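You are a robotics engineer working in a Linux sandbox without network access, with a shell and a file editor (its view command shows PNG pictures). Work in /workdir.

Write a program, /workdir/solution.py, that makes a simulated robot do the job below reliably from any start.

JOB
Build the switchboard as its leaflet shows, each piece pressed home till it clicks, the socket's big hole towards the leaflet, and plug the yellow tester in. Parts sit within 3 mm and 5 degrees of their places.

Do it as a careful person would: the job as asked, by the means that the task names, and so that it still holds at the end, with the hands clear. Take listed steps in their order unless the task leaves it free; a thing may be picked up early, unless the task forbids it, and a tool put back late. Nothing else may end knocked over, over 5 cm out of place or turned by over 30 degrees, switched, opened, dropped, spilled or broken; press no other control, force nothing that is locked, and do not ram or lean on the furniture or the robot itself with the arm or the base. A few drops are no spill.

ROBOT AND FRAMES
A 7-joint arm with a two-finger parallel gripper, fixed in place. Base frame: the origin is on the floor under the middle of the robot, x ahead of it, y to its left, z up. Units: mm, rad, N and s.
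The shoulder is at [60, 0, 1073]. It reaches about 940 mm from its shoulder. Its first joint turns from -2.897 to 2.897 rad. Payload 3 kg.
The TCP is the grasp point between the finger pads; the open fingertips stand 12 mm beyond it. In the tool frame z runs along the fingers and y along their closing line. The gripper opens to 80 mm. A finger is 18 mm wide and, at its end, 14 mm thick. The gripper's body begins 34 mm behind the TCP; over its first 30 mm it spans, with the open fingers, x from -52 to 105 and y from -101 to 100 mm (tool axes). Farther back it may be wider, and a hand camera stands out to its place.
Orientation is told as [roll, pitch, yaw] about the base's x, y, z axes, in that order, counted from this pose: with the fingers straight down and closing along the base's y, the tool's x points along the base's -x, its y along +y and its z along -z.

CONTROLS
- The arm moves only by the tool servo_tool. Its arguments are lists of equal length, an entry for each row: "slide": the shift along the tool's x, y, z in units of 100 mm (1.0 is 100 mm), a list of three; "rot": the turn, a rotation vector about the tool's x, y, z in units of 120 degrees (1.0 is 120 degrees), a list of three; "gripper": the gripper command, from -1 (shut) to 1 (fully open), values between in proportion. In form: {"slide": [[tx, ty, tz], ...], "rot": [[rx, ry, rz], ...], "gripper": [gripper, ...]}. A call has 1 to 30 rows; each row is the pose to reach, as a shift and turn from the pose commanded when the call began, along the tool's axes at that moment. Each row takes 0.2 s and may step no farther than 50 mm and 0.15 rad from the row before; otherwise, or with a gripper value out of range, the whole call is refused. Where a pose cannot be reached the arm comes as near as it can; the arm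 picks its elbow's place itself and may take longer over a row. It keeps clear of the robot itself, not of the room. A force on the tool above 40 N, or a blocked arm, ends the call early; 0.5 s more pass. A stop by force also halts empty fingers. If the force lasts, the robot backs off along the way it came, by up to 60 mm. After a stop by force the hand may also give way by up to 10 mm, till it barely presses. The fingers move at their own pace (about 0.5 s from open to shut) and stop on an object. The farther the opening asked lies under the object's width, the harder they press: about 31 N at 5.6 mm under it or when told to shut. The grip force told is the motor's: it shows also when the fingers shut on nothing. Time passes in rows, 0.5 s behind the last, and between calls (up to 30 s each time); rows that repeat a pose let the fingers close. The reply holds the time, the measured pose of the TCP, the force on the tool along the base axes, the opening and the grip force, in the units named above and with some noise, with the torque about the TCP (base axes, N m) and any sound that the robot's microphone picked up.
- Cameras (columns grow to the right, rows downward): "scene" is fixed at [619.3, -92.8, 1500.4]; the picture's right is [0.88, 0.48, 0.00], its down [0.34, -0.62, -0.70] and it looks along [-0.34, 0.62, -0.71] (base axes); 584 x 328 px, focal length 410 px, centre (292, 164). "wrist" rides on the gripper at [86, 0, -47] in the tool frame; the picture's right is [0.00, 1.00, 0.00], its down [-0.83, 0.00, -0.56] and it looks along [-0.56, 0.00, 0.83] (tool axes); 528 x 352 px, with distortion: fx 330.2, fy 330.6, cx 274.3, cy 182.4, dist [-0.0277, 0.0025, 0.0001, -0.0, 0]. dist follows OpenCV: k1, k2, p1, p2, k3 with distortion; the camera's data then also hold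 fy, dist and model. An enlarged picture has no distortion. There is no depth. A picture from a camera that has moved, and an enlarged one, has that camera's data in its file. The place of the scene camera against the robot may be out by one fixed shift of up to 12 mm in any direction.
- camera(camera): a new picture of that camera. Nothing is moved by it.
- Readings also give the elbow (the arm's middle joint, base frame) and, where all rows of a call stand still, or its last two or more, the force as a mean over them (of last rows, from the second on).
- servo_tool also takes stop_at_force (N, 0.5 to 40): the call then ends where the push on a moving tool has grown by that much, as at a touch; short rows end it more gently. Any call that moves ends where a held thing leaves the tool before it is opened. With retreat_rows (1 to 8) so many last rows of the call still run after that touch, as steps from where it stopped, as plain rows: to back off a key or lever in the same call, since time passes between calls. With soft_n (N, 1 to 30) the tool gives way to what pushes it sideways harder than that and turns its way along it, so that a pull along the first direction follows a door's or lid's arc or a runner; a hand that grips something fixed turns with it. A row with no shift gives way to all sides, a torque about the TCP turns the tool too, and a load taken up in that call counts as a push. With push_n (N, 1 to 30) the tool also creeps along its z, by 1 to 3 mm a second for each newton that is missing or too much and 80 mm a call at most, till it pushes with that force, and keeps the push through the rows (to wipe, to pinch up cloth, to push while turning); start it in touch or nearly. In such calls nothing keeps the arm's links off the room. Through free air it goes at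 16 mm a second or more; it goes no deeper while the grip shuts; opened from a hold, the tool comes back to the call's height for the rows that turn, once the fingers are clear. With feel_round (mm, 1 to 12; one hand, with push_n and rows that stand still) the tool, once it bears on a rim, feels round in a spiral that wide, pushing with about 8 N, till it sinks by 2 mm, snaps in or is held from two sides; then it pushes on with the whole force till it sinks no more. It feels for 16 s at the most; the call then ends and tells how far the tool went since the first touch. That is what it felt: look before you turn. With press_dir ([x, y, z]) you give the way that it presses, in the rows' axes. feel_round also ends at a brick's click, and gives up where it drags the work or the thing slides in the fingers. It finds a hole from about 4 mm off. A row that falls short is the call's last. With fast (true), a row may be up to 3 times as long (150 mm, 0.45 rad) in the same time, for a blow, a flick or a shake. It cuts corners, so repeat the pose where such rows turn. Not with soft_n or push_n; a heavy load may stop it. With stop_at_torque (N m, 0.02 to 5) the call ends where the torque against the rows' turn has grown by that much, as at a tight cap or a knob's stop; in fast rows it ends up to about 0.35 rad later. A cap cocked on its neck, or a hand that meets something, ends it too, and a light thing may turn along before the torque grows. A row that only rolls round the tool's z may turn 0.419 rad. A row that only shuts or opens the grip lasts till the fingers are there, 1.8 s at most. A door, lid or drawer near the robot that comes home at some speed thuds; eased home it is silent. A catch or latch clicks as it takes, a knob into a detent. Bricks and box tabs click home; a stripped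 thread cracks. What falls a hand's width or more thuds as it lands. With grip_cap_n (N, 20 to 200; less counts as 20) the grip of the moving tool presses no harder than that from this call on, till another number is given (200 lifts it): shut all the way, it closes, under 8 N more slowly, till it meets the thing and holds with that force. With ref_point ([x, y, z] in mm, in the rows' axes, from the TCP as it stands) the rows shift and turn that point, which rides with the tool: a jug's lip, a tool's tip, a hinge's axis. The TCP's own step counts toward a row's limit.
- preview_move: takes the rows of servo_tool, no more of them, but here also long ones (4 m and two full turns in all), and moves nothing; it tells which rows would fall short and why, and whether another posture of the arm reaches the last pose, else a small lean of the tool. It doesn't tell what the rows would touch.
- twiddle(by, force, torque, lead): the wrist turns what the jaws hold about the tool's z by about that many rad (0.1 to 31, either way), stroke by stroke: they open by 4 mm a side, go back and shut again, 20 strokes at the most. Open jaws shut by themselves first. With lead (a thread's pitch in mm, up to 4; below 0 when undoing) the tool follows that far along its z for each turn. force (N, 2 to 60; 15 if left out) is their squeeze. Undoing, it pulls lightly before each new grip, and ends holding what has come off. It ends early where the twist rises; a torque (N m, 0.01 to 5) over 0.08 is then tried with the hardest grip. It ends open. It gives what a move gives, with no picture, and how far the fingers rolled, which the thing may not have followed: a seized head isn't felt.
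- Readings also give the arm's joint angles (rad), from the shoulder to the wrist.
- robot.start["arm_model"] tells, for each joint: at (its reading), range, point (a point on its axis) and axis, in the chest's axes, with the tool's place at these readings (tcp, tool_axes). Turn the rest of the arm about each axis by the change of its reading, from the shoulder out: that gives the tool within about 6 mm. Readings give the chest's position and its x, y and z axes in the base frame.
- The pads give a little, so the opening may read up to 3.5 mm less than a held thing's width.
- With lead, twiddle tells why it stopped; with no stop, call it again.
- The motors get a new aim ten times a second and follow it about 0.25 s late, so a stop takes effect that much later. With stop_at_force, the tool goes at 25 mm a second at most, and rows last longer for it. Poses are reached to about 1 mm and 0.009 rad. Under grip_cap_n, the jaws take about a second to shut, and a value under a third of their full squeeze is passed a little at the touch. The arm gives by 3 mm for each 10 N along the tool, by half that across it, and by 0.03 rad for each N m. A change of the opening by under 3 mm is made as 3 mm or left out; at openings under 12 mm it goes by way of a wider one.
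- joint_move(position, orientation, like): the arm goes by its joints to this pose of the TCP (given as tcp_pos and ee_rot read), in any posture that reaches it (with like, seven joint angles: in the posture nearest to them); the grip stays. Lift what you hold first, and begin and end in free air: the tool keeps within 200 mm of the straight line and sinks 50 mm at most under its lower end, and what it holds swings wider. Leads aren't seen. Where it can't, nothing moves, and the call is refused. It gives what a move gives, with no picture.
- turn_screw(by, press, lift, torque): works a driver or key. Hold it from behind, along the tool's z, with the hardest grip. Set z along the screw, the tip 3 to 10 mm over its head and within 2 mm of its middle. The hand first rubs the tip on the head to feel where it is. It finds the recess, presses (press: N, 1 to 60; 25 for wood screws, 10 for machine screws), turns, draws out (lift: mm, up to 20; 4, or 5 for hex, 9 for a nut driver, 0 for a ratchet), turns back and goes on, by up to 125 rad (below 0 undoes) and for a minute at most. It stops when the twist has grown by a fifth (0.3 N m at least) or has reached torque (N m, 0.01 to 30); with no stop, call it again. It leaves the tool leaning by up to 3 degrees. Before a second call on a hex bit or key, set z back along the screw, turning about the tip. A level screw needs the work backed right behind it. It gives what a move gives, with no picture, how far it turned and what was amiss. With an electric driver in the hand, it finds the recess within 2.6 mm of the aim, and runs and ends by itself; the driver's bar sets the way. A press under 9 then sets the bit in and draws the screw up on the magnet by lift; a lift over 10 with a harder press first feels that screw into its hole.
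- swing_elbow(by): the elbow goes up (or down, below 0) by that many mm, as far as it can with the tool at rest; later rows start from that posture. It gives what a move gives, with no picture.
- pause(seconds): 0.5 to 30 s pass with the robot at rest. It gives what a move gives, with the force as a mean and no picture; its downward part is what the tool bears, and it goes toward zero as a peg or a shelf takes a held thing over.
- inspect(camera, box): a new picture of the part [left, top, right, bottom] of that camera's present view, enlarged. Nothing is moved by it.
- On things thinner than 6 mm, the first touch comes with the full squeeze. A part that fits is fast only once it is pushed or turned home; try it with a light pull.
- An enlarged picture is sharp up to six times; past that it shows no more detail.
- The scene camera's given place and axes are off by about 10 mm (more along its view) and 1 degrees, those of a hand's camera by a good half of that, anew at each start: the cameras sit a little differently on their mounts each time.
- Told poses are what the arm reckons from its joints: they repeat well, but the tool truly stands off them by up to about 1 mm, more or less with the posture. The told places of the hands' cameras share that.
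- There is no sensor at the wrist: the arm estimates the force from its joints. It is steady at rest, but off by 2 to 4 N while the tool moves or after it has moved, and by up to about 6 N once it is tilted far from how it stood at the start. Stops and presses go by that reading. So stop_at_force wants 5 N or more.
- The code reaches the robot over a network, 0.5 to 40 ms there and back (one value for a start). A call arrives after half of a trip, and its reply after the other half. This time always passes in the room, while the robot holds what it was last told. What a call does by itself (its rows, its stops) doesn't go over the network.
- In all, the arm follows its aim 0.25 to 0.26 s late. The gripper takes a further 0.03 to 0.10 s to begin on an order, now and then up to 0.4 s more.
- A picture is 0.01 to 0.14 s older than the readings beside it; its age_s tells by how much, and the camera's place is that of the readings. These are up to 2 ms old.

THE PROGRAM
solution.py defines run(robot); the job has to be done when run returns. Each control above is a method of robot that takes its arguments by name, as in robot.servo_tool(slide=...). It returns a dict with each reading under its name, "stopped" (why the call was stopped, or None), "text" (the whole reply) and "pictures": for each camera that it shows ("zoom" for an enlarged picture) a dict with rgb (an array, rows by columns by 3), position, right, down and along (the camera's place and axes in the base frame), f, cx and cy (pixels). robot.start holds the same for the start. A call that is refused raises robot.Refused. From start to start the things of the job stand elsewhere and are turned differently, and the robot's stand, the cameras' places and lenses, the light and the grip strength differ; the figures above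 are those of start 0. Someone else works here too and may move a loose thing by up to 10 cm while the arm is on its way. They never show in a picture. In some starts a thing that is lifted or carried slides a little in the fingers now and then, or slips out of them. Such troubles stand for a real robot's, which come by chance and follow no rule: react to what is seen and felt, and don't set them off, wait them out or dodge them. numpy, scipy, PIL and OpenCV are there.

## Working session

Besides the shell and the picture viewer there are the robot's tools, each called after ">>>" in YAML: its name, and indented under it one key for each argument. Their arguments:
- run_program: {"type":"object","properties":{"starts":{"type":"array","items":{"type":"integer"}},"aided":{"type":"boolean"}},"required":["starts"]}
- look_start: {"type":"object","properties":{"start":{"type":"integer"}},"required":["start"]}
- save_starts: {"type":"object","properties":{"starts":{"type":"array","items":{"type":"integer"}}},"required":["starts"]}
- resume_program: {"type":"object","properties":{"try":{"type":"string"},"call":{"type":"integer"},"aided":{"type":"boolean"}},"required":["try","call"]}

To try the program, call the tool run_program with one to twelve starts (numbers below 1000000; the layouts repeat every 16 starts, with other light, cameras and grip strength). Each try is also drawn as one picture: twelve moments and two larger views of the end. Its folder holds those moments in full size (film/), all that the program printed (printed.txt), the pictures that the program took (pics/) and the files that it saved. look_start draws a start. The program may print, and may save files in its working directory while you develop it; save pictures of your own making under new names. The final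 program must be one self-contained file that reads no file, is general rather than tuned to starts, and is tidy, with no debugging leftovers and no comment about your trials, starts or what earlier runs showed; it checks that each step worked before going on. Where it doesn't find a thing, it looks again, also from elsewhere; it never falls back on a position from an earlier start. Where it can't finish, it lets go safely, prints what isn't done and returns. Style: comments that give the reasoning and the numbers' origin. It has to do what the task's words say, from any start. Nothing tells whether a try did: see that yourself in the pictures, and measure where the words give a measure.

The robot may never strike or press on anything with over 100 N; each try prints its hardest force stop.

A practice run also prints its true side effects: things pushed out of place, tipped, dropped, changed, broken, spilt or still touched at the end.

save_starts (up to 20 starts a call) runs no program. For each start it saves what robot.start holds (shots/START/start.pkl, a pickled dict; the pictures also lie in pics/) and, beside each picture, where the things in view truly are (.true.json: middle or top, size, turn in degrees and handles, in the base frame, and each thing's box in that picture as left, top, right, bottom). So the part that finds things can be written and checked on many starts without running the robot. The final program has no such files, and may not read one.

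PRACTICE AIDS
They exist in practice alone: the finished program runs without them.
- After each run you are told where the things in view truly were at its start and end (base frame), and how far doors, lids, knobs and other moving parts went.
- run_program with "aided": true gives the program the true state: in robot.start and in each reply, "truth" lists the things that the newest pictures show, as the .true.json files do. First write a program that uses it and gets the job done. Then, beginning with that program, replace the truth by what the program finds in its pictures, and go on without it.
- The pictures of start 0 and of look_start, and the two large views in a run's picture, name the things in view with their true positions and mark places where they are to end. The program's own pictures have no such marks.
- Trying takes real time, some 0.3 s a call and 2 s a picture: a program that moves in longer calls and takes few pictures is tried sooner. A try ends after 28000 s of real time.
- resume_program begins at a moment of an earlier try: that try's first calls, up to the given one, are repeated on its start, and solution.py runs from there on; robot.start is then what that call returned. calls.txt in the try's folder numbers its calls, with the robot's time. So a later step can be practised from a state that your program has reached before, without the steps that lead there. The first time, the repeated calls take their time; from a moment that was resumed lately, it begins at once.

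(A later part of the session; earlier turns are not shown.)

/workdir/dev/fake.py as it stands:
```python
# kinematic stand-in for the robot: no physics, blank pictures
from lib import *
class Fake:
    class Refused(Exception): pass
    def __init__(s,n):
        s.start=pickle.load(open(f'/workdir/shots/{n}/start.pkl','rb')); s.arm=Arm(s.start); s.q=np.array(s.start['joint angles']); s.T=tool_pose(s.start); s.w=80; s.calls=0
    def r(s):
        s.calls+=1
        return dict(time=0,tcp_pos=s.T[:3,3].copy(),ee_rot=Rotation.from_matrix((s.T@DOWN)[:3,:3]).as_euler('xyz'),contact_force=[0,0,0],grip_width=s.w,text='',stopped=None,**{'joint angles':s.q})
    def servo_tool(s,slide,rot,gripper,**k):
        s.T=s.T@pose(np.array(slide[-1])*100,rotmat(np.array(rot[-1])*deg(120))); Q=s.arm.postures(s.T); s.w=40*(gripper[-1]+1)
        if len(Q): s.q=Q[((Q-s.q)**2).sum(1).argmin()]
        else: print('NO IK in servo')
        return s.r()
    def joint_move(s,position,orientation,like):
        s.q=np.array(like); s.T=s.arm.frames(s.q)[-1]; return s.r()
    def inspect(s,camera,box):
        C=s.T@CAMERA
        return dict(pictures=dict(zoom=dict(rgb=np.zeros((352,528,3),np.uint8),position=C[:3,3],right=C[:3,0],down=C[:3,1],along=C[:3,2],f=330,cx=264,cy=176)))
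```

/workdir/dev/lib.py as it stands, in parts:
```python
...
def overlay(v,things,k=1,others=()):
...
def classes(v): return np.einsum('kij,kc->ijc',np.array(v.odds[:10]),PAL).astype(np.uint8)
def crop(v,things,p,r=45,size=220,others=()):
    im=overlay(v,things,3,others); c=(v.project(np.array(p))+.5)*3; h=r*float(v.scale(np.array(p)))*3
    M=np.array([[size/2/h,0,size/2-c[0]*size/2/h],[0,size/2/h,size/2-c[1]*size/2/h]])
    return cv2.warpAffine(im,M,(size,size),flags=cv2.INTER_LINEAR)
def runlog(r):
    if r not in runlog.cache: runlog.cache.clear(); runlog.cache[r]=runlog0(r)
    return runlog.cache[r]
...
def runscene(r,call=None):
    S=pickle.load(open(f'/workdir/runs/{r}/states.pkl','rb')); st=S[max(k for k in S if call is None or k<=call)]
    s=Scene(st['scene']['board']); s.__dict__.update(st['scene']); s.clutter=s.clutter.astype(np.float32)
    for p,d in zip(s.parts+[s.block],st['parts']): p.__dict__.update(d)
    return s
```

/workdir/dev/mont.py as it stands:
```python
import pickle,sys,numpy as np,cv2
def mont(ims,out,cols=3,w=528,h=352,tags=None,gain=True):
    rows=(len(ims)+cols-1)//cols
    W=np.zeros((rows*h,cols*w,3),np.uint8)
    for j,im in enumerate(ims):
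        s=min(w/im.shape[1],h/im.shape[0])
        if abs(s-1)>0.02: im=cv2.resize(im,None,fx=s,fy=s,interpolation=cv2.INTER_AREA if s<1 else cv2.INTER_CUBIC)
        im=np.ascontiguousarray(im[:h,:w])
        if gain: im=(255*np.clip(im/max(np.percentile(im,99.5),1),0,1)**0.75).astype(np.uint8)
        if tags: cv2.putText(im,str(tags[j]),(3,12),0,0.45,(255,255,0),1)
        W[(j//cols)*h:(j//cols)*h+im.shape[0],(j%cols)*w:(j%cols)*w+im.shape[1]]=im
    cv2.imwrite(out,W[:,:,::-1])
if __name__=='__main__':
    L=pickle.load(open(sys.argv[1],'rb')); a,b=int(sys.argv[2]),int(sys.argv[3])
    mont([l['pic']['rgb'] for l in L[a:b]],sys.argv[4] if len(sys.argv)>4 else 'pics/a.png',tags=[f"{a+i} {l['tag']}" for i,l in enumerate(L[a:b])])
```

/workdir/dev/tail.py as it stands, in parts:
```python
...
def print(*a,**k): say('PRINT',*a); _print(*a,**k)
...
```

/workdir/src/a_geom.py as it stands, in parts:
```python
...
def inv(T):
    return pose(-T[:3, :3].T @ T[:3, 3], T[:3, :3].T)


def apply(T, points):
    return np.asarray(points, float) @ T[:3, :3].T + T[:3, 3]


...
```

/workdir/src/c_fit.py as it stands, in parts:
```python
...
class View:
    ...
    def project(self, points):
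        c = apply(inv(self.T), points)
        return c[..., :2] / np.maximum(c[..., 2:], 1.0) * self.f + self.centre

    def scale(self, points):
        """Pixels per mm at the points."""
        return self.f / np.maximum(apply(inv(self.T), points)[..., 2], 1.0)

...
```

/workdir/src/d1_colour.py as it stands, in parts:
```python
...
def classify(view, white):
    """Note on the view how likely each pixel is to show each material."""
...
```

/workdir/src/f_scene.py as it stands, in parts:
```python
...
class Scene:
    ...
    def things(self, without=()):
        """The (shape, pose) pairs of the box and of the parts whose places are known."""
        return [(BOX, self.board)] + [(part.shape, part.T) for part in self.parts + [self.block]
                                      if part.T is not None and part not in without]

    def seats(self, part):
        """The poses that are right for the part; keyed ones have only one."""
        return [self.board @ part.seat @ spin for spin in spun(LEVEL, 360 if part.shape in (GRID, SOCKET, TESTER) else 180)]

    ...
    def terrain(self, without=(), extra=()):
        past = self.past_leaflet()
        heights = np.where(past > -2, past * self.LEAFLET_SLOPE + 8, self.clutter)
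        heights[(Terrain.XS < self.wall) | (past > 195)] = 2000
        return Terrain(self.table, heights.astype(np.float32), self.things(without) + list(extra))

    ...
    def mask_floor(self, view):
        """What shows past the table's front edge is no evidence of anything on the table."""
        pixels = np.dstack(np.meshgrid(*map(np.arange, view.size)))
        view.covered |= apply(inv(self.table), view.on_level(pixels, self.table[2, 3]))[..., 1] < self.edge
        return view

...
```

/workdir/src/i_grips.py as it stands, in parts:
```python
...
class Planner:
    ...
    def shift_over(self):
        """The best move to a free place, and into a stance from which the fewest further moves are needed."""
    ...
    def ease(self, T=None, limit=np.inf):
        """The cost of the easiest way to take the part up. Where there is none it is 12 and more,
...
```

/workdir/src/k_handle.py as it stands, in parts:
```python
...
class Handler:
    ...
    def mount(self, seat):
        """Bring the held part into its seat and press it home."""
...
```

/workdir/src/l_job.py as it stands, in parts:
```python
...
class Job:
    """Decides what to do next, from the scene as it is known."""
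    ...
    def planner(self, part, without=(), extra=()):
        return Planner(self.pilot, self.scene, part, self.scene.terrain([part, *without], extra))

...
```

```bash
cd /workdir; dev/e <<'E'
from lib import *
from fake import Fake
import time
ims=[]
for call in (244,278,348,385):
    S=runscene('021_start32',call)
    J=Job(Fake(32)); J.eyes.scene=S
    p=S.parts[2]; P=J.planner(p)
    t=time.time(); print(call,apply(inv(S.table)@p.T,p.shape.middle),(inv(S.table)@p.T)[2,:3],'ease',P.ease(),'mount',P.mount(p.T),'so',P.shift_over(),time.time()-t,[apply(inv(S.table),s[:3,3]).round() for s in S.setbacks])
    H=S.terrain().heights; im=np.clip(np.where(H<0,0,60+H*2.5),0,255).astype(np.uint8)[::-1]
    ims.append(im[100:600,100:700])
cv2.imwrite('/tmp/a.png',np.vstack([np.hstack(ims[:2]),np.hstack(ims[2:])]))
E
```

```text
244 [316.394 -31.58   12.893] [-0.991  0.011  0.136] ease 20.055555555555557 mount None so None 0.76350998878479 [array([-132.,   90.,   30.]), array([-81.,   0.,  70.]), array([68.,  0., 70.])]
278 [316.891 -31.447  11.42 ] [-0.992  0.015  0.122] ease 16.72222222222222 mount None so None 0.7289924621582031 [array([-132.,   90.,   30.]), array([-81.,   0.,  70.]), array([68.,  0., 70.])]
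348 [318.442 -31.092  11.565] [-0.991  0.015  0.136] ease 19.5 mount None so None 0.7433474063873291 [array([-132.,   90.,   30.]), array([-81.,   0.,  70.]), array([68.,  0., 70.])]
385 [318.53  -30.514  11.459] [-0.99   0.002  0.142] ease 1.0620645721626218 mount None so <lib.Move object at 0x7f985837dbd0> 0.6815557479858398 [array([-132.,   90.,   30.]), array([-81.,   0.,  70.]), array([68.,  0., 70.])]
```

View /tmp/a.png

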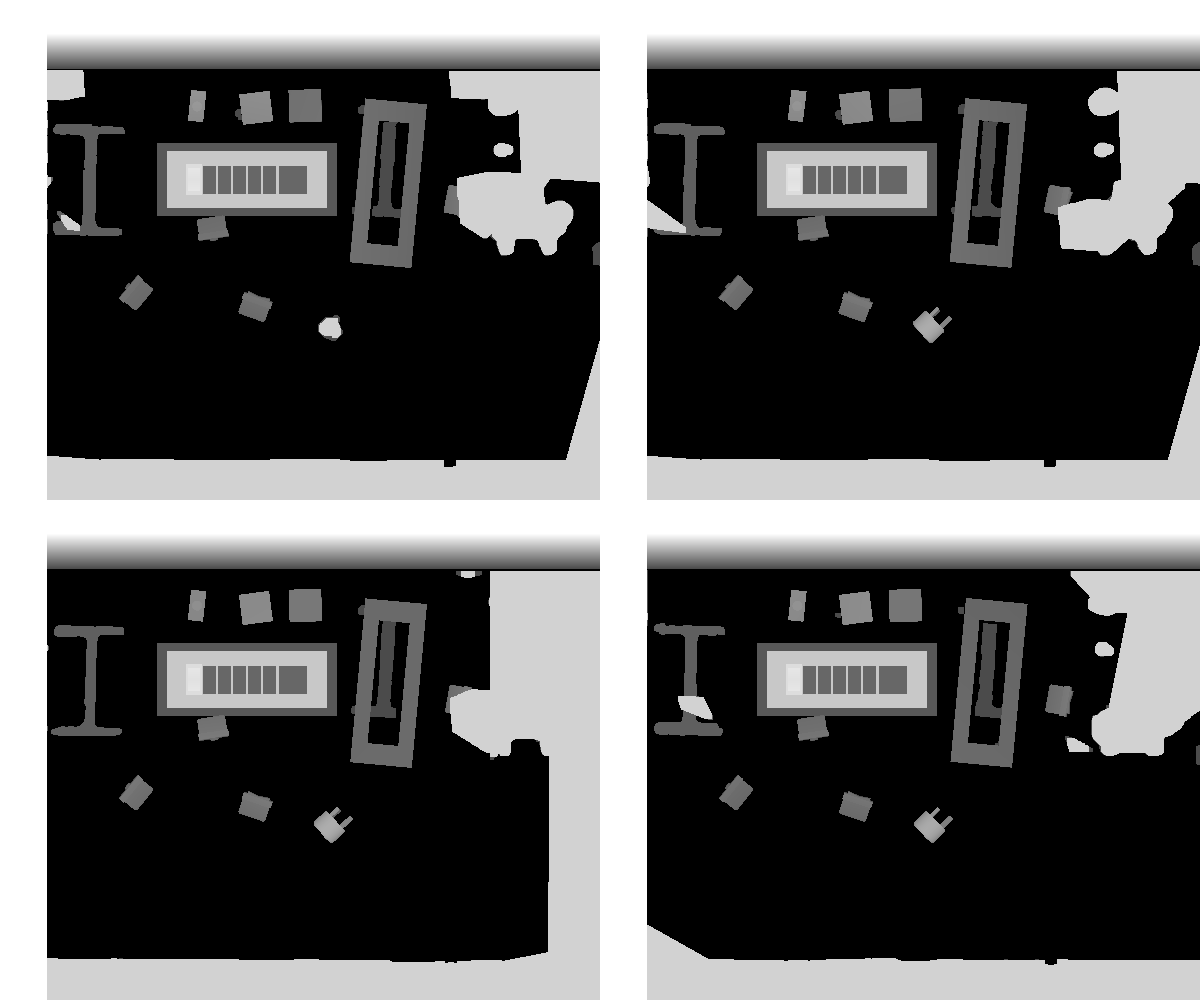

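```bash
cd /workdir; dev/e <<'E'
from lib import *
L=runlog('021_start32'); S=runscene('021_start32',244)
ims=[]
for k in (32,33,41,50,68,69):
    v=S.mask_floor(classify(L[k],S.white)); ims+= [overlay(v,S.things()), classes(v)]
im=np.vstack([np.hstack(ims[k:k+4]) for k in range(0,12,4)])
cv2.imwrite('/tmp/a.png',cv2.resize(im,None,fx=0.85,fy=0.85,interpolation=cv2.INTER_AREA)[...,::-1])
E
cat src/d1_colour.py
```

```text
# ======================================================================
# Colours
# ======================================================================
# Measured against the box's white: log(R/G), log(B/G), log brightness, and the spreads of
# saturation, hue and brightness. Shade moves the brightness a lot and the hue hardly at all.
MATERIALS = {'table': (0.14, -0.22, -0.75, 0.045, 0.022, 0.55), 'wood': (0.27, -0.36, -0.95, 0.06, 0.03, 0.5),
             'brown': (0.26, -0.14, -0.95, 0.07, 0.035, 0.4), 'dark': (-0.03, 0.055, -1.15, 0.055, 0.025, 0.4),
             'white': (0.004, -0.01, -0.15, 0.03, 0.022, 0.33), 'blue': (-0.37, 0.48, -0.9, 0.19, 0.08, 0.5),
             'green': (-0.58, -0.4, -0.8, 0.22, 0.09, 0.5), 'red': (0.95, -0.12, -0.9, 0.26, 0.13, 0.5),
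             'yellow': (0.21, -1.05, -0.6, 0.28, 0.06, 0.5), 'orange': (0.54, -0.66, -1.0, 0.2, 0.08, 0.4)}
GLOW = (0.06, -0.06, -2.05, 0.06, 0.035, 0.33)      # dark faces that only the table's glow reaches
# Small features take on some of the colour round them.
BLENDS = {'brass': ('yellow', 'orange', 'wood'), 'glass': ('red', 'orange')}
LABEL = {name: k for k, name in enumerate([*MATERIALS, *BLENDS, 'hole'])}
NOTHING = 255


def box_white(views, board):
    """The colour of the box's rim in this light and to this camera."""
    spots = apply(board, [(x, y, 0) for x in (-113, -101, 101, 113) for y in (-30, -15, 34)])
    samples = []
    for view in views:
        u, v = view.project(spots[view.shows(spots, 2) & ~hidden(spots, view.eye, view.screens)]).round().astype(int).T
        samples.append(view.smooth[v, u])
    return np.median(np.vstack(samples), axis=0)


def classify(view, white):
    """Note on the view how likely each pixel is to show each material."""
    rgb = view.smooth / white.astype(np.float32)
    log, light = np.log(rgb + 0.03), np.log(rgb.mean(2) + 0.03)
    red, blue = log[..., 0] - log[..., 1], log[..., 2] - log[..., 1]
    odds = []
    for a, b, l, saturation, hue, brightness in [*MATERIALS.values(), GLOW]:
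        cos, sin = unit(np.array([a, b])).tolist()
        gap = ((((red - a) * cos + (blue - b) * sin) / saturation) ** 2
               + (((blue - b) * cos - (red - a) * sin) / hue) ** 2 + ((light - l) / brightness) ** 2)
        odds.append((1 + gap / 6) ** -4.5 / np.sqrt(saturation * hue * brightness))    # long tails
    odds[LABEL['dark']] += odds[-1]
    odds = np.array(odds[:-1], np.float32)
    odds /= odds.sum(0)
    # A hole is whatever is much darker than its surroundings.
    hole = np.clip((cv2.dilate(light, np.ones((9, 9))) - light - 0.2) * 2, 0, 1)
    blends = [sum(odds[LABEL[name]] for name in names) for names in BLENDS.values()]
    view.odds = [*odds, *blends, np.maximum(hole, odds[LABEL['dark']])]
    view.covered = cv2.dilate(np.uint8(labels(view, view.screens) != NOTHING), np.ones((13, 13))) > 0
    return view


def paint(image, shape, eye, pixels):
    """Draw the shape's labels as seen from the eye; `pixels` maps the shape's points to the image's.

    All shapes are stacked along their z, which gives the order of drawing.
    """
    patches = [(s.corners, s.colour) for s in shape.solids]
    for corners, colour in patches + shape.marks if eye[2] > shape.middle[2] else patches[::-1]:
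        outline = cv2.convexHull(np.round(pixels(corners) * 16).clip(-1e6, 1e6).astype(np.int32))
        cv2.fillConvexPoly(image, outline, LABEL[colour], shift=4)
    return image


def labels(view, things):
    """The picture that the (shape, pose) pairs would give, as labels."""
    image = np.full(view.rgb.shape[:2], NOTHING, np.uint8)
    for shape, T in things:
        if (apply(inv(view.T) @ T, shape.corners)[:, 2] > 5).all():
            paint(image, shape, apply(inv(T), view.eye), lambda points: view.project(apply(T, points)))
    return image


class Evidence:
    """What a view says for each colour, from -1 to 1, once the known things are accounted for."""
    # Strong colours are rarely there by chance, so they count more.
    WEIGHT = np.array([{'blue': 2, 'green': 2, 'red': 2, 'orange': 4, 'glass': 4}.get(name, 1) for name in LABEL],
                      np.float32)

    def __init__(self, view, known):
        self.view, self.known = view, known
        self.behind = [labels(view, [thing]) for thing in known]
        self.taken = np.any([image != NOTHING for image in self.behind], axis=0)
        self.maps = {}

    def of(self, label):
        if label not in self.maps:
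            expected = cv2.dilate(np.uint8(np.any([image == label for image in self.behind], axis=0)), np.ones((3, 3)))
            weights = 2 * self.view.odds[label] - 1
            self.maps[label] = np.where(expected, np.minimum(weights, 0), weights) * ~self.view.covered
        return self.maps[label]

    def weigh(self, shape, T):
        """Evidence (mm2) that the shape is at this pose, and the most there could be."""
        image = labels(self.view, [(shape, T)])
        v, u = np.nonzero((image != NOTHING) & ~self.view.covered)
        stride = len(u) // 1500 + 1
        v, u = v[::stride], u[::stride]
        middle = apply(T, shape.middle)
        front = hidden(self.view.on_level(np.column_stack([u, v]), middle[2]), self.view.eye, self.known)
        v, u = v[~front], u[~front]
        own, area = image[v, u], stride / self.view.scale(middle) ** 2
        total = sum(self.WEIGHT[k] * self.of(k)[v[own == k], u[own == k]].sum() for k in np.unique(own))
        return total * area, self.WEIGHT[own].sum() * area
```

View /tmp/a.png

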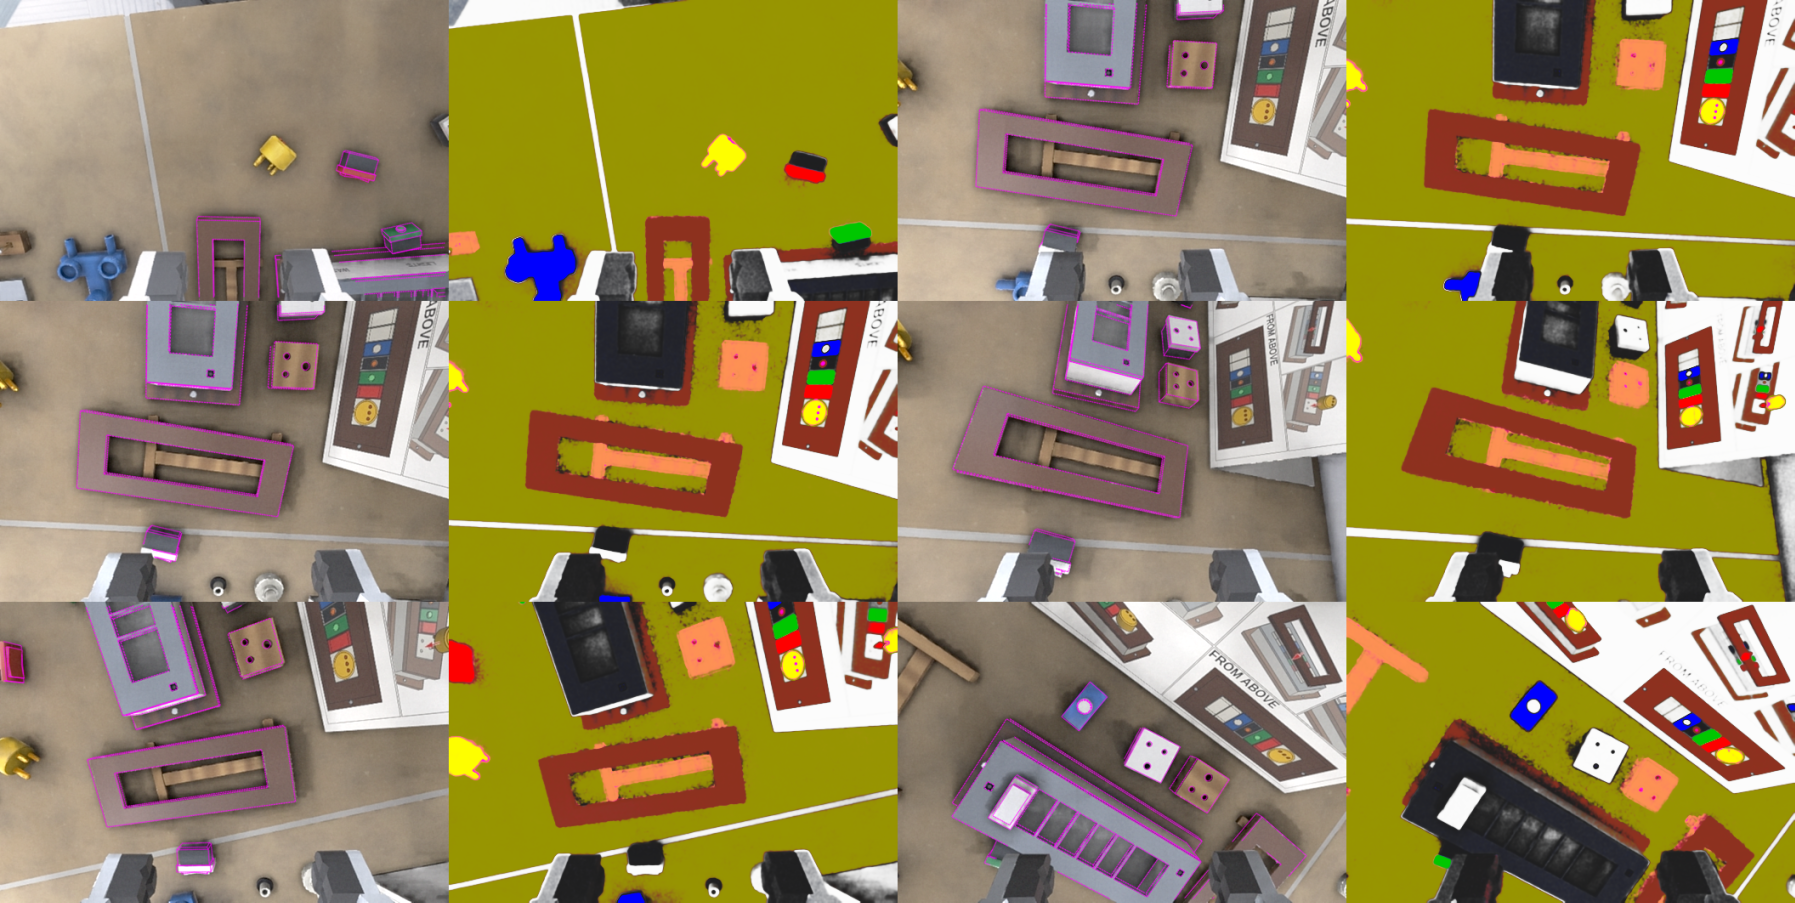

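```bash
cd /workdir; grep -n -A12 'PICK socket' runs/021_start32/verbose.txt | cut -c1-150; dev/e <<'E'
from lib import *
L=runlog('021_start32'); S=runscene('021_start32',752)
print([(p.name,None if p.T is None else apply(inv(S.table)@p.T,p.shape.middle).round(),p.mounted) for p in S.parts])
ims=[]
seat=S.seats(S.parts[7])[0]
for k in (98,99,102,103,107,112):
    v=S.mask_floor(classify(L[k],S.white)); ims+= [crop(v,S.things(),seat[:3,3]+[0,0,30],70,300)]
    im=classes(v); c=v.project(seat[:3,3]+[0,0,30]); h=70*v.scale(seat[:3,3]); M=np.array([[150/h,0,150-c[0]*150/h],[0,150/h,150-c[1]*150/h]]); ims.append(cv2.warpAffine(im,M,(300,300)))
im=np.vstack([np.hstack(ims[k:k+6]) for k in range(0,12,6)])
cv2.imwrite('/tmp/a.png',im[...,::-1])
E
```

```text
163:672 p94 PICK socket [ 13. 107.  16.] tilt 1 x w45 l7 d19 o52
164-677 p95  confirm 0.3mm 1.5d sup 0.89 share 0.71 
165-684 p95  w 44.2
166-684 p95 LAY [  45. -155.   -0.]
167-690 p96  inhand [-0.2 -0.  -0.1] [ 0.   0.3 -0.3] sup 0.87
168-694 p96  feel short [-0.1  0.4  2.6] STOP
169-696 p96 --- state
170:696 p96 PICK socket [  45. -155.   16.] tilt 0 y w45 l0 d6.5 o59
171-705 p97  confirm 2.3mm 1.5d sup 0.93 share 0.86 
172-712 p97  w 44.5
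173-712 p97 MOUNT
174-718 p97  STOPPED the held thing left the tool; the commanded pose is now the measured one
175-718 p97 PRINT Looking again: a move was stopped: the held thing left the tool; the commanded pose is now the measured one
176-718 p97 BACKOUT
177-752 p106  examine tester [ 129. -214.   23.] tilt 89 0.4mm 2.4d
178-752 p106 MAP missing []
179-752 p106 --- state
180-752 p106 PRINT Looking again: there is no way to take the socket
181-752 p106 BACKOUT
182-790 p115  examine tester [ 130. -215.   23.] tilt 89 1.0mm 0.6d
[('grid', array([-0.,  0., 53.]), True), ('first light switch', array([-80.,   0.,  51.]), True), ('second light switch', array([-57.,   0.,  51.]), True), ('bell button', array([-34.,   0.,  50.]), True), ('circuit breaker', array([-12.,   0.,  50.]), True), ('pilot lamp', array([11.,  0., 50.]), True), ('power switch', array([34.,  0., 51.]), True), ('socket', array([382., 120.,  23.]), False), ('cover', array([211.,  -6.,  14.]), False), ('tester', array([ 129., -214.,   23.]), False)]
```

View /tmp/a.png

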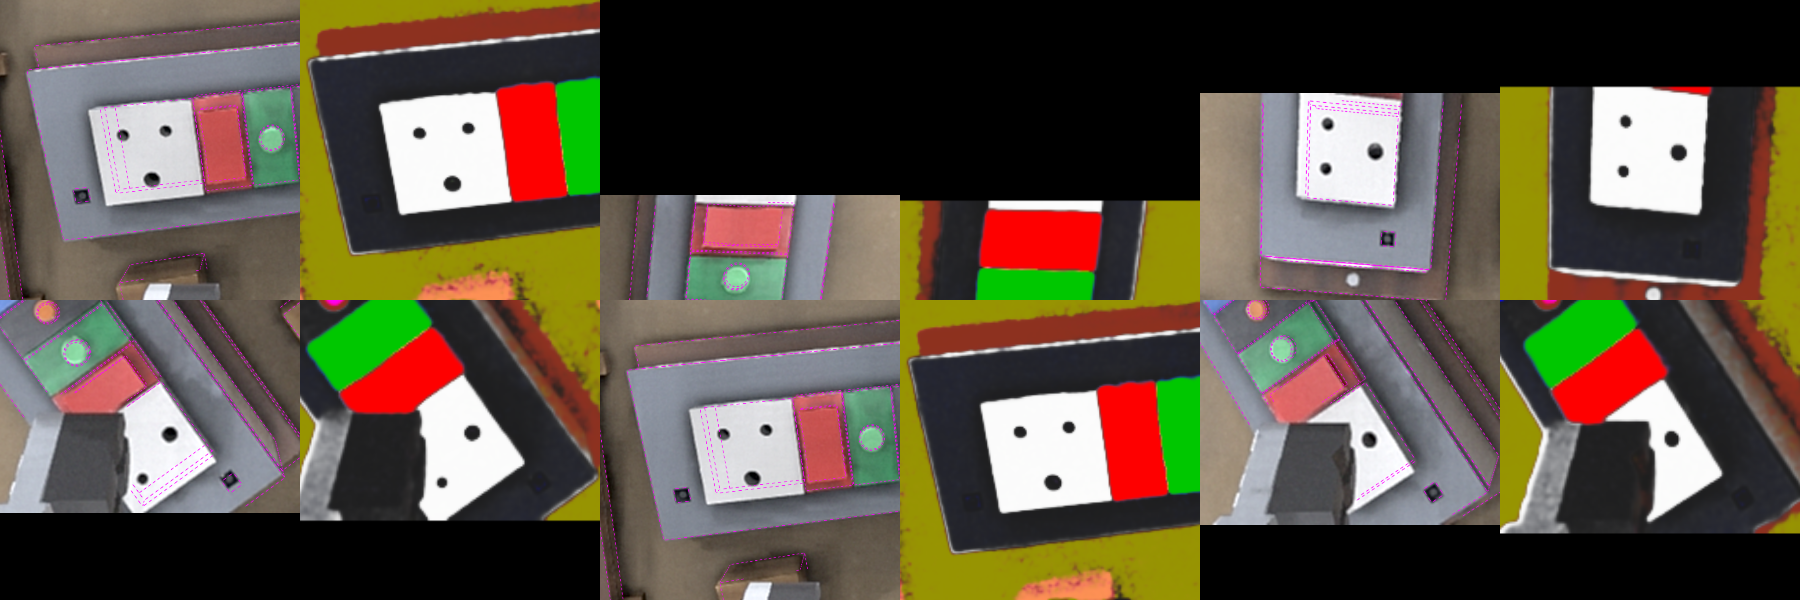

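```bash
cd /workdir; sed -n 95,185p src/a_geom.py; sed -n 60,216p src/c_fit.py
```

```text
        self.corners = np.array(corners, float)
        self.colour = colour
        hull = ConvexHull(self.corners)
        eq = hull.equations
        self.planes = eq[np.unique(eq.round(4) + 0.0, axis=0, return_index=True)[1]]
        self.edges = []         # (end, end, normal, normal)
        for i, neighbours in enumerate(hull.neighbors):
            for j in neighbours:
                if j > i and eq[i, :3] @ eq[j, :3] < 0.9995:
                    a, b = np.intersect1d(hull.simplices[i], hull.simplices[j])
                    self.edges.append((self.corners[a], self.corners[b], eq[i, :3], eq[j, :3]))

    def moved(self, T):
        return Solid(apply(T, self.corners), self.colour)

    def distance(self, points):
        """A lower bound of the distance to the solid; below 0 inside it."""
        return (points @ self.planes[:, :3].T + self.planes[:, 3]).max(-1)

    def blocks(self, points, eye):
        """Whether the solid stands between each point and the eye."""
        d = points @ self.planes[:, :3].T + self.planes[:, 3] + 0.05
        rate = self.planes[:, :3] @ eye + self.planes[:, 3] + 0.05 - d
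        t = -d / np.where(np.abs(rate) < 1e-9, 1e-9, rate)
        enter = np.where(rate < 0, t, 0).max(1)
        leave = np.where(rate >= 0, t, 1).min(1)
        return np.maximum(enter, 0) < np.minimum(leave, 1)


def rect(hx, hy, z, x=0.0, y=0.0):
    return [(x - hx, y - hy, z), (x + hx, y - hy, z), (x + hx, y + hy, z), (x - hx, y + hy, z)]


def ring(r, z, x=0.0, y=0.0, n=16):
    return [(x + r * np.cos(a), y + r * np.sin(a), z) for a in np.arange(n) * 2 * np.pi / n]


def brick(x0, x1, y0, y1, z0, z1, colour='white'):
    return Solid(list(itertools.product((x0, x1), (y0, y1), (z0, z1))), colour)


def lathe(profile, colour, x=0.0, y=0.0, n=16):
    """A round solid about z from (radius, height) pairs."""
    return Solid([p for r, z in profile for p in ring(r, z, x, y, n)], colour)


def frame(hx, hy, wx, wy, z0, z1, colour):
    """A rectangular frame: outer half sizes hx, hy, window half sizes wx, wy."""
    return [brick(-hx, hx, -hy, -wy, z0, z1, colour), brick(-hx, hx, wy, hy, z0, z1, colour),
            brick(-hx, -wx, -wy, wy, z0, z1, colour), brick(wx, hx, -wy, wy, z0, z1, colour)]


class Shape:
    """Solids, and marks (outlines of holes on faces that look up, with their colour)."""

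    def __init__(self, solids, marks=(), step=3.0):
        self.solids = sorted(solids, key=lambda solid: solid.corners[:, 2].mean())
        self.marks = [(np.array(outline, float), colour) for outline, colour in marks]
        self.corners = np.vstack([s.corners for s in solids])
        self.low, self.high = self.corners.min(0), self.corners.max(0)
        self.middle = (self.low + self.high) / 2
        self.radius = float(np.linalg.norm(self.corners - self.middle, axis=1).max())
        half = (self.high - self.low) / 2
        self.arms = np.sqrt(half @ half - half ** 2)        # how far it stands out from each axis
        edges = [e for s in solids for e in s.edges]
        for outline, _ in self.marks:
            edges += [(a, b, UP, UP) for a, b in zip(outline, np.roll(outline, 1, 0))]
        rows = []
        for a, b, n1, n2 in edges:
            length = np.linalg.norm(b - a)
            n = max(1, int(round(length / step)))
            rows += [np.r_[a + (b - a) * (k + 0.5) / n, (b - a) / length, n1, n2, length / n]
                     for k in range(n)]
        rows = np.array(rows)
        p, n1, n2 = rows[:, 0:3], rows[:, 6:9], rows[:, 9:12]
        # Where two solids meet flush, the seam is no edge.
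        buried1 = self.distance(p + 0.1 * n1 - 0.05 * n2) < 0
        buried2 = self.distance(p + 0.1 * n2 - 0.05 * n1) < 0
        hollow = self.distance(p + 0.1 * (n1 + n2)) < 0
        rows = rows[np.where(buried1 | buried2, hollow & (buried1 ^ buried2), True)]
        self.points, self.tangents, self.n1, self.n2 = (rows[:, k:k + 3] for k in (0, 3, 6, 9))
        self.lengths = rows[:, 12]
        # Facets of a round face (under 35 degrees apart) only show as its outline.
        cos = (self.n1 * self.n2).sum(1)
        self.sharp = (cos < np.cos(deg(35))) | (cos > 0.9999)

    def distance(self, points):
        return np.min([s.distance(points) for s in self.solids], axis=0)

    def blocks(self, points, eye):
        return np.any([s.blocks(points, eye) for s in self.solids], axis=0)
        return unit(np.concatenate([xy, np.ones_like(xy[..., :1])], -1) @ self.T[:3, :3].T)

    def on_level(self, uv, z):
        """The points at height z that show at the pixels uv."""
        ray = self.ray(uv)
        return self.eye + ray * ((z - self.eye[2]) / np.minimum(ray[..., 2:], -1e-6))


def hidden(points, eye, things):
    """Which points are behind one of the (shape, pose) pairs, seen from the eye."""
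    mask = np.zeros(len(points), bool)
    rays = unit(points - eye)
    for shape, T in things:
        middle = apply(T, shape.middle) - eye
        near = ~mask & (np.linalg.norm(np.cross(rays, middle), axis=1) < shape.radius)
        if near.any():
            back = inv(T)
            mask[near] = shape.blocks(apply(back, points[near]), apply(back, eye))
    return mask


def seen_edges(view, shape, T, others=()):
    """Indices of the shape's edge points that the view shows."""
    eye = apply(inv(T), view.eye)
    towards = unit(eye - shape.points)
    face1, face2 = (shape.n1 * towards).sum(1), (shape.n2 * towards).sum(1)
    keep = np.where(shape.sharp, np.maximum(face1, face2) > 0.02, face1 * face2 < 0)
    keep &= np.abs((shape.tangents * towards).sum(1)) < 0.95
    index = np.flatnonzero(keep & view.shows(apply(T, shape.points), 4))
    index = index[~shape.blocks(shape.points[index], eye)]
    return index[~hidden(apply(T, shape.points[index]), view.eye, list(others) + view.screens)]


def edge_candidates(view, points, halves, reach):
    """Search across each edge piece (middle, half vector) for steps of colour.

    Gives the pixels, the normals, and the offsets (mm) and strengths of the three best steps.
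    """
    uv = view.project(points)
    along = view.project(points + halves) - uv
    normal = unit(along[:, ::-1] * [1, -1])
    scale = view.scale(points)
    span = np.maximum(reach * scale, 2.0)
    n = int(np.clip(span.max() * 1.4, 4, 40))
    steps = np.linspace(-1, 1, 2 * n + 1)[None] * (span[:, None] + 1)
    taps = np.linspace(-0.8, 0.8, 5)
    grid = (uv[:, None, None] + steps[:, :, None, None] * normal[:, None, None]
            + taps[None, None, :, None] * along[:, None, None]).astype(np.float32)
    grid = grid.reshape(len(uv), -1, 2)
    profile = cv2.remap(view.smooth, grid[..., 0], grid[..., 1], cv2.INTER_LINEAR,
                        borderMode=cv2.BORDER_REPLICATE).reshape(len(uv), -1, 5, 3).mean(2)
    pitch = (steps[:, 1] - steps[:, 0])[:, None, None]
    slope = np.gradient(profile, axis=1) / pitch / (profile.mean((1, 2), keepdims=True) + 15)
    grey = slope.mean(2, keepdims=True)
    # A change of hue counts more than one of brightness, which shadows make too.
    strength = np.sqrt(grey[..., 0] ** 2 + 6 * ((slope - grey) ** 2).mean(2))
    left, mid, right = strength[:, :-2], strength[:, 1:-1], strength[:, 2:]
    peaks = np.where((mid > left) & (mid >= right), mid, 0)
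    exact = steps[:, 1:-1] + pitch[:, 0] * np.clip(
        0.5 * (right - left) / np.maximum(2 * mid - left - right, 1e-9), -0.5, 0.5)
    best = np.argsort(-peaks, axis=1)[:, :3]
    offsets = np.take_along_axis(exact, best, 1) / scale[:, None]
    return uv, normal, offsets, np.take_along_axis(peaks, best, 1)


class Fit:
    """A shape's pose that is being fitted; `spread` says how far it may stray from the guess
    (mm along and rad about the axes, about the shape's middle). The search may start elsewhere."""

    def __init__(self, shape, guess, spread, axes=np.eye(3), start=None):
        self.shape, self.guess, self.T = shape, guess, guess if start is None else start
        axes = block_diag(axes, axes)
        self.stiffness = axes / np.square(spread) @ axes.T
        self.support = 0.0      # share of the shown edges that lie on a step in the picture
        self.shown = 0.0        # mm of edge that the pictures show

    def strayed(self):
        return np.r_[apply(self.T, self.shape.middle) - apply(self.guess, self.shape.middle),
                     rotvec(self.T[:3, :3] @ self.guess[:3, :3].T)]

    def nudge(self, step):
        middle = apply(self.T, self.shape.middle)
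        self.T = pose(middle + step[:3], rotmat(step[3:])) @ pose(-middle) @ self.T


class Matches:
    """One shape's edge points in one view, with the steps found across them."""
    CLEAR_STEP = 0.02           # relative change per pixel; the grain gives about a quarter of it

    def __init__(self, view, fit, index, reach):
        self.view, self.fit, self.index = view, fit, index
        shape = fit.shape
        points = apply(fit.T, shape.points[index])
        halves = (shape.tangents[index] * shape.lengths[index, None] / 2) @ fit.T[:3, :3].T
        self.uv, self.normal, self.offsets, strength = edge_candidates(view, points, halves, reach)
        self.scale = view.scale(points)
        self.lengths = shape.lengths[index]
        self.clear = strength ** 2 / (strength ** 2 + self.CLEAR_STEP ** 2)
        self.trust = self.clear * np.sqrt(strength / (strength[:, :1] + 1e-9))

    def residuals(self, width):
        """Distance (mm) to the likeliest step, and its weight."""
        now = self.view.project(apply(self.fit.T, self.fit.shape.points[self.index]))
        gaps = self.offsets - (((now - self.uv) * self.normal).sum(1) / self.scale)[:, None]
        width = np.maximum(width, 0.5 / self.scale)[:, None]
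        weights = self.trust / (1 + (gaps / width) ** 2) ** 2
        best = weights.argmax(1)[:, None]
        return np.take_along_axis(gaps, best, 1)[:, 0], np.take_along_axis(weights, best, 1)[:, 0]

    def slopes(self):
        """How the residuals change with the shape's pose and with the lens's error."""
        T = self.view.T
        points = apply(self.fit.T, self.fit.shape.points[self.index])
        c = apply(inv(T), points)
        g = np.column_stack([self.normal, -(self.normal * c[:, :2]).sum(1) / c[:, 2]])
        world = g @ T[:3, :3].T
        arm = points - apply(self.fit.T, self.fit.shape.middle)
        return (np.hstack([world, np.cross(arm, world)]),
                np.column_stack([-g, -np.cross(c, g), (self.normal * c[:, :2]).sum(1)]))


def fit_edges(fits, views, reaches=(3.0, 1.5, 0.8), others=(), lens=None):
    """Move the shapes (and with `lens` the camera's mount) till their edges meet the pictures'.

    Robust Gauss-Newton; the search across the edges narrows with each entry of `reaches` (mm).
    """
    n = 6 * len(fits)
    matches = []
    for reach in reaches:
        matches = []
        for view, (k, fit) in itertools.product(views, enumerate(fits)):
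            rest = [(f.shape, f.T) for f in fits if f is not fit] + list(others)
            index = seen_edges(view, fit.shape, fit.T, rest)
            if len(index) >= 4:
                matches.append((k, Matches(view, fit, index, reach)))
        for width in reach * np.array([1.0, 0.7, 0.5, 0.35, 0.3]):
            H = block_diag(*[f.stiffness for f in fits], np.diag(lens.spread ** -2) if lens else np.eye(7))
            b = -H @ np.concatenate([f.strayed() for f in fits] + [lens.error - lens.expected if lens else np.zeros(7)])
            for k, m in matches:
                gaps, weights = m.residuals(width)
                J = np.zeros((len(gaps), n + 7))
                J[:, 6 * k:6 * k + 6], of_lens = m.slopes()
                if m.view.lens is lens:
                    J[:, n:] = of_lens
                weights = weights * m.lengths / 3 / np.maximum(2 * width, 1 / m.scale) ** 2
                H += J.T @ (J * weights[:, None])
                b += J.T @ (weights * gaps)
            step = np.linalg.solve(H, b)
            for k, fit in enumerate(fits):
                fit.nudge(step[6 * k:6 * k + 6])
            if lens:
                lens.error += step[n:]
    for k, fit in enumerate(fits):
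        own = [m for j, m in matches if j == k]
        fit.shown = sum(m.lengths.sum() for m in own)
        fit.support = sum(m.residuals(0.6)[1] @ m.lengths for m in own) / max(fit.shown, 1)
    return matches
```

```bash
cd /workdir; cat runs/*/verbose.txt 2>/dev/null | grep HEARD | sed 's/.*HEARD//' | sort | uniq -c; grep -rh "heard" runs/*/printed.txt | sed 's/.*heard//' | sort | uniq -c | head; cat dev/t_scene.py dev/t_plan.py dev/fake.py; cat runs/021_start32/printed.txt
```

```text
      2   pop
    143   snap
      1   snap, snap
      3   thud
      1 : snap
from data import *
import time
NM={v:k for k,v in SH.items()}
sel=[int(a) for a in sys.argv[1:]]
def hmap(t):
    h=t.heights; im=cv2.applyColorMap(np.uint8(np.clip(h,0,80)*3+15),cv2.COLORMAP_TURBO)[...,::-1].copy(); im[h<-10]=255
    return im[(Terrain.YS>-380)&(Terrain.YS<210)][:,(Terrain.XS>-340)&(Terrain.XS<480)][::-1]
if __name__=='__main__':
  for r in RUNS:
    n,views,B,lens=load(r)
    if sel and n not in sel: continue
    t0=time.time(); S=Scene(B); S.white=box_white(views,B)
    for v in views: classify(v,S.white)
    S.find_walls(views); views=[S.mask_floor(v) for v in views]; S.locate_all(views); S.infer_block(); S.map_clutter(views); line=f'{n}: wall {S.wall} leaf {S.leaflet} {S.skew:.2f} edge {S.edge} '
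    tr=true_poses(r)
    for p in S.parts+[S.block]:
        if p.T is None: line+=f'NO {p.name} '; continue
        shape=p.shape
        errs=[(np.linalg.norm(apply(T,shape.middle)-p.middle),min(np.degrees(apart(T@turn('z',a),p.T)[1]) for a in ((0,) if shape in (GRID,SOCKET,TESTER,PIN_BLOCK) else (0,np.pi)))) for nm,T,_ in tr if SH[nm] is shape]
        e=min(errs) if errs else (0,0)
        if e[0]>3 or e[1]>6: line+=f'{p.name} {e[0]:.0f}mm {e[1]:.0f}d; '
    print(line,round(time.time()-t0))
    cv2.imwrite(r+'/map.png',hmap(S.terrain()))
    pickle.dump([(NM[p.shape],p.T) for p in S.parts+[S.block]],open(r+'/found.pkl','wb'))
    pickle.dump((S.wall,S.leaflet,S.skew,S.clutter,S.rest),open(r+'/room.pkl','wb'))
from fake import *
from data import *
import time
sel=[int(a) for a in sys.argv[1:] if a.isdigit()]
def scene_of(r):
    n,views,B,lens=load(r); S=Scene(B); S.wall,S.leaflet,S.skew,S.clutter,S.rest=pickle.load(open(r+'/room.pkl','rb'))
    S.edge=-421; tr=[(nm,T) for nm,T,_ in true_poses(r)]
    for p,(nm,T) in zip(S.parts+[S.block],pickle.load(open(r+'/found.pkl','rb'))):
        p.T=T
        if T is None or (p.shape is TESTER and n in (3,25)): p.T=dict(tr).get(nm)
    S.infer_block(); return n,S
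def show(m): g=m.grip; return f"{m.part.name[:3]}:{'M' if m.mounts else 'L' if m.goal[2,2]<.9 else 'U'}{'z' if g.closing[2] else ''}{np.degrees(g.lean):.0f}/{m.cost:.0f} "
if __name__=='__main__':
  for r in RUNS:
    if sel and int(r.split('start')[1]) not in sel: continue
    n,S=scene_of(r); J=Job(Fake(n)); J.eyes.scene=S; t0=time.time(); out=[f'{n}: ']
    def carry(m):
        m.part.T=m.goal if m.mounts else landed(m.part.shape,m.goal,S.table[2,3]); m.part.mounted=m.mounts
        if not m.mounts or m.cost>4.5: out.append(show(m))
    def shove(v): v.part.T=pose(v.way)@v.part.T; v.part.shoves+=1; out.append(f'{v.part.name[:3]}:{"DRAG" if v.on_top else "PUSH"}{(v.way@S.board[:3,:3])[:2].round()} ')
    J.carry_out=carry; J.handler.shove=shove
    for p in S.parts: p.examined=True
    try:
        for k in range(26):
            if all(p.mounted for p in S.parts): break
            J.next_step()()
        else: out.append('**LOOP**')
    except Trouble as t: out.append('**'+str(t))
    print(''.join(out),round(time.time()-t0),flush=True)
# kinematic stand-in for the robot: no physics, blank pictures
from lib import *
class Fake:
    class Refused(Exception): pass
    def __init__(s,n):
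        s.start=pickle.load(open(f'/workdir/shots/{n}/start.pkl','rb')); s.arm=Arm(s.start); s.q=np.array(s.start['joint angles']); s.T=tool_pose(s.start); s.w=80; s.calls=0
    def r(s):
        s.calls+=1
        return dict(time=0,tcp_pos=s.T[:3,3].copy(),ee_rot=Rotation.from_matrix((s.T@DOWN)[:3,:3]).as_euler('xyz'),contact_force=[0,0,0],grip_width=s.w,text='',stopped=None,**{'joint angles':s.q})
    def servo_tool(s,slide,rot,gripper,**k):
        s.T=s.T@pose(np.array(slide[-1])*100,rotmat(np.array(rot[-1])*deg(120))); Q=s.arm.postures(s.T); s.w=40*(gripper[-1]+1)
        if len(Q): s.q=Q[((Q-s.q)**2).sum(1).argmin()]
        else: print('NO IK in servo')
        return s.r()
    def joint_move(s,position,orientation,like):
        s.q=np.array(like); s.T=s.arm.frames(s.q)[-1]; return s.r()
    def inspect(s,camera,box):
        C=s.T@CAMERA
        return dict(pictures=dict(zoom=dict(rgb=np.zeros((352,528,3),np.uint8),position=C[:3,3],right=C[:3,0],down=C[:3,1],along=C[:3,2],f=330,cx=264,cy=176)))
Looking again: the first light switch is not properly in the fingers
Looking again: a move was stopped: the held thing left the tool; the commanded pose is now the measured one
Looking again: there is no way to take the second light switch
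Looking again: there is no way to take the second light switch
Looking again: there is no way to take the second light switch
Looking again: a move was stopped: the held thing left the tool; the commanded pose is now the measured one
Looking again: there is no way to take the socket
Looking again: the socket is not to be seen
Looking again: there is no way to take the socket
Looking again: the socket is not to be seen
Looking again: there is no way to take the socket
Not done: socket, cover, tester
```

```bash
cd /workdir; grep -B12 -A8 -e 'HEARD  pop' runs/0[12]*/verbose.txt | grep -v start43 | cut -c1-200 | head -40; grep -B8 -A6 'snap, snap' runs/*/verbose.txt | cut -c1-200; grep -B3 -A5 'thud' runs/*/verbose.txt | cut -c1-200
```

```text
runs/018_start34/verbose.txt-746 p90 LAY [  45. -151.   20.]
runs/018_start34/verbose.txt-748 p91  inhand [ 0.2 -0.   0.2] [ 0.4 -0.3 -0. ] sup 0.67
runs/018_start34/verbose.txt-752 p91  feel short [ 0.6 -0.2  4.5] STOP
runs/018_start34/verbose.txt-754 p91 --- state
runs/018_start34/verbose.txt-767 p94  examine tester [  47. -158.   23.] tilt 90 2.8mm 6.4d
runs/018_start34/verbose.txt-767 p94 --- state
runs/018_start34/verbose.txt-767 p94 PICK tester [  47. -158.   23.] tilt 90 y w42 l46 d14 o56
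runs/018_start34/verbose.txt-775 p95  confirm 0.7mm 0.3d sup 0.61 share 0.87 
runs/018_start34/verbose.txt-782 p95  w 41.8
runs/018_start34/verbose.txt-782 p95 MOUNT
runs/018_start34/verbose.txt-794 p96  inhand [-0.2 -0.  -0.5] [ 5.6 -0.   5.7] sup 0.81 [-0.4  1.2  0.1] 0.64
runs/018_start34/verbose.txt-798 p96  feel short [ 0.1 -1.  20.6] STOP
runs/018_start34/verbose.txt:799 p96  HEARD  pop
runs/018_start34/verbose.txt-799 p96  STOPPED stopped in row 8: it sank and bears again, or is held from two sides; the commanded pose is now the measured one
runs/018_start34/verbose.txt-800 p96  press ['feel_round'] [-0.6 -1.8 -6.3] z 44.8 clicks 9
runs/018_start34/verbose.txt-805 p97  inhand [-0.  -0.  -0.3] [ 0.1 -0.1  0.1] sup 0.75 [-0.4  1.   0.1] 0.29
runs/018_start34/verbose.txt-809 p97  feel short [ 0.2 -1.1 24.3] STOP
runs/018_start34/verbose.txt-810 p97  HEARD  snap, snap
runs/018_start34/verbose.txt-810 p97  STOPPED stopped in row 8: it sank and bears again, or is held from two sides; the commanded pose is now the measured one
runs/018_start34/verbose.txt-811 p97  press ['feel_round'] [ -1.   -1.7 -23.6] z 31.1 clicks 10
runs/018_start34/verbose.txt-813 p97 PRESS tester
--
runs/018_start34/verbose.txt-782 p95 MOUNT
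runs/018_start34/verbose.txt-794 p96  inhand [-0.2 -0.  -0.5] [ 5.6 -0.   5.7] sup 0.81 [-0.4  1.2  0.1] 0.64
runs/018_start34/verbose.txt-798 p96  feel short [ 0.1 -1.  20.6] STOP
runs/018_start34/verbose.txt-799 p96  HEARD  pop
runs/018_start34/verbose.txt-799 p96  STOPPED stopped in row 8: it sank and bears again, or is held from two sides; the commanded pose is now the measured one
runs/018_start34/verbose.txt-800 p96  press ['feel_round'] [-0.6 -1.8 -6.3] z 44.8 clicks 9
runs/018_start34/verbose.txt-805 p97  inhand [-0.  -0.  -0.3] [ 0.1 -0.1  0.1] sup 0.75 [-0.4  1.   0.1] 0.29
runs/018_start34/verbose.txt-809 p97  feel short [ 0.2 -1.1 24.3] STOP
runs/018_start34/verbose.txt:810 p97  HEARD  snap, snap
runs/018_start34/verbose.txt-810 p97  STOPPED stopped in row 8: it sank and bears again, or is held from two sides; the commanded pose is now the measured one
runs/018_start34/verbose.txt-811 p97  press ['feel_round'] [ -1.   -1.7 -23.6] z 31.1 clicks 10
runs/018_start34/verbose.txt-813 p97 PRESS tester
runs/018_start34/verbose.txt-822 p97  press [] [ 0.5  0.  -0.2] z 55.0 clicks 10
runs/018_start34/verbose.txt-823 p97 BACKOUT
runs/018_start34/verbose.txt-824 p97 PRINT The switchboard is built.
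runs/014_start3/verbose.txt-293 p38  confirm 1.0mm 1.3d
runs/014_start3/verbose.txt-300 p38  w 44.0
runs/014_start3/verbose.txt-300 p38 LAY [-104. -172.   10.]
runs/014_start3/verbose.txt:304 p38  HEARD  thud
runs/014_start3/verbose.txt-304 p38  STOPPED stopped in row 3: the held thing left the tool; the commanded pose is now the measured one
runs/014_start3/verbose.txt-304 p38 PRINT Looking again: a move was stopped: stopped in row 3: the held thing left the tool; the commanded pose is now the measured one
runs/014_start3/verbose.txt-304 p38 BACKOUT
runs/014_start3/verbose.txt-325 p44 MAP missing []
runs/014_start3/verbose.txt-325 p44 --- state
--
runs/017_start46/verbose.txt-182 p25  confirm 0.4mm 0.2d sup 0.92 share 0.77 
runs/017_start46/verbose.txt-189 p25  w 44.4
runs/017_start46/verbose.txt-189 p25 LAY [-105. -185.   -0.]
runs/017_start46/verbose.txt:191 p25  HEARD  thud
runs/017_start46/verbose.txt-191 p25  STOPPED the held thing left the tool; the commanded pose is now the measured one
runs/017_start46/verbose.txt-191 p25 PRINT Looking again: a move was stopped: the held thing left the tool; the commanded pose is now the measured one
runs/017_start46/verbose.txt-191 p25 BACKOUT
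runs/017_start46/verbose.txt-221 p34  examine tester [ 104. -167.   21.] tilt 89 4.5mm 137.4d
runs/017_start46/verbose.txt-232 p37  examine circuit breaker [  20. -227.   11.] tilt 85 0.3mm 0.7d
--
runs/018_start40/verbose.txt-468 p48  confirm 0.9mm 0.5d sup 0.92 share 0.87 
runs/018_start40/verbose.txt-475 p48  w 44.5
runs/018_start40/verbose.txt-475 p48 MOUNT
runs/018_start40/verbose.txt:477 p48  HEARD  thud
runs/018_start40/verbose.txt-477 p48  STOPPED the held thing left the tool; the commanded pose is now the measured one
runs/018_start40/verbose.txt-477 p48 PRINT Looking again: a move was stopped: the held thing left the tool; the commanded pose is now the measured one
runs/018_start40/verbose.txt-477 p48 BACKOUT
runs/018_start40/verbose.txt-508 p57  examine tester [139.  76.  22.] tilt 89 1.1mm 0.4d
runs/018_start40/verbose.txt-508 p57 MAP missing []
```

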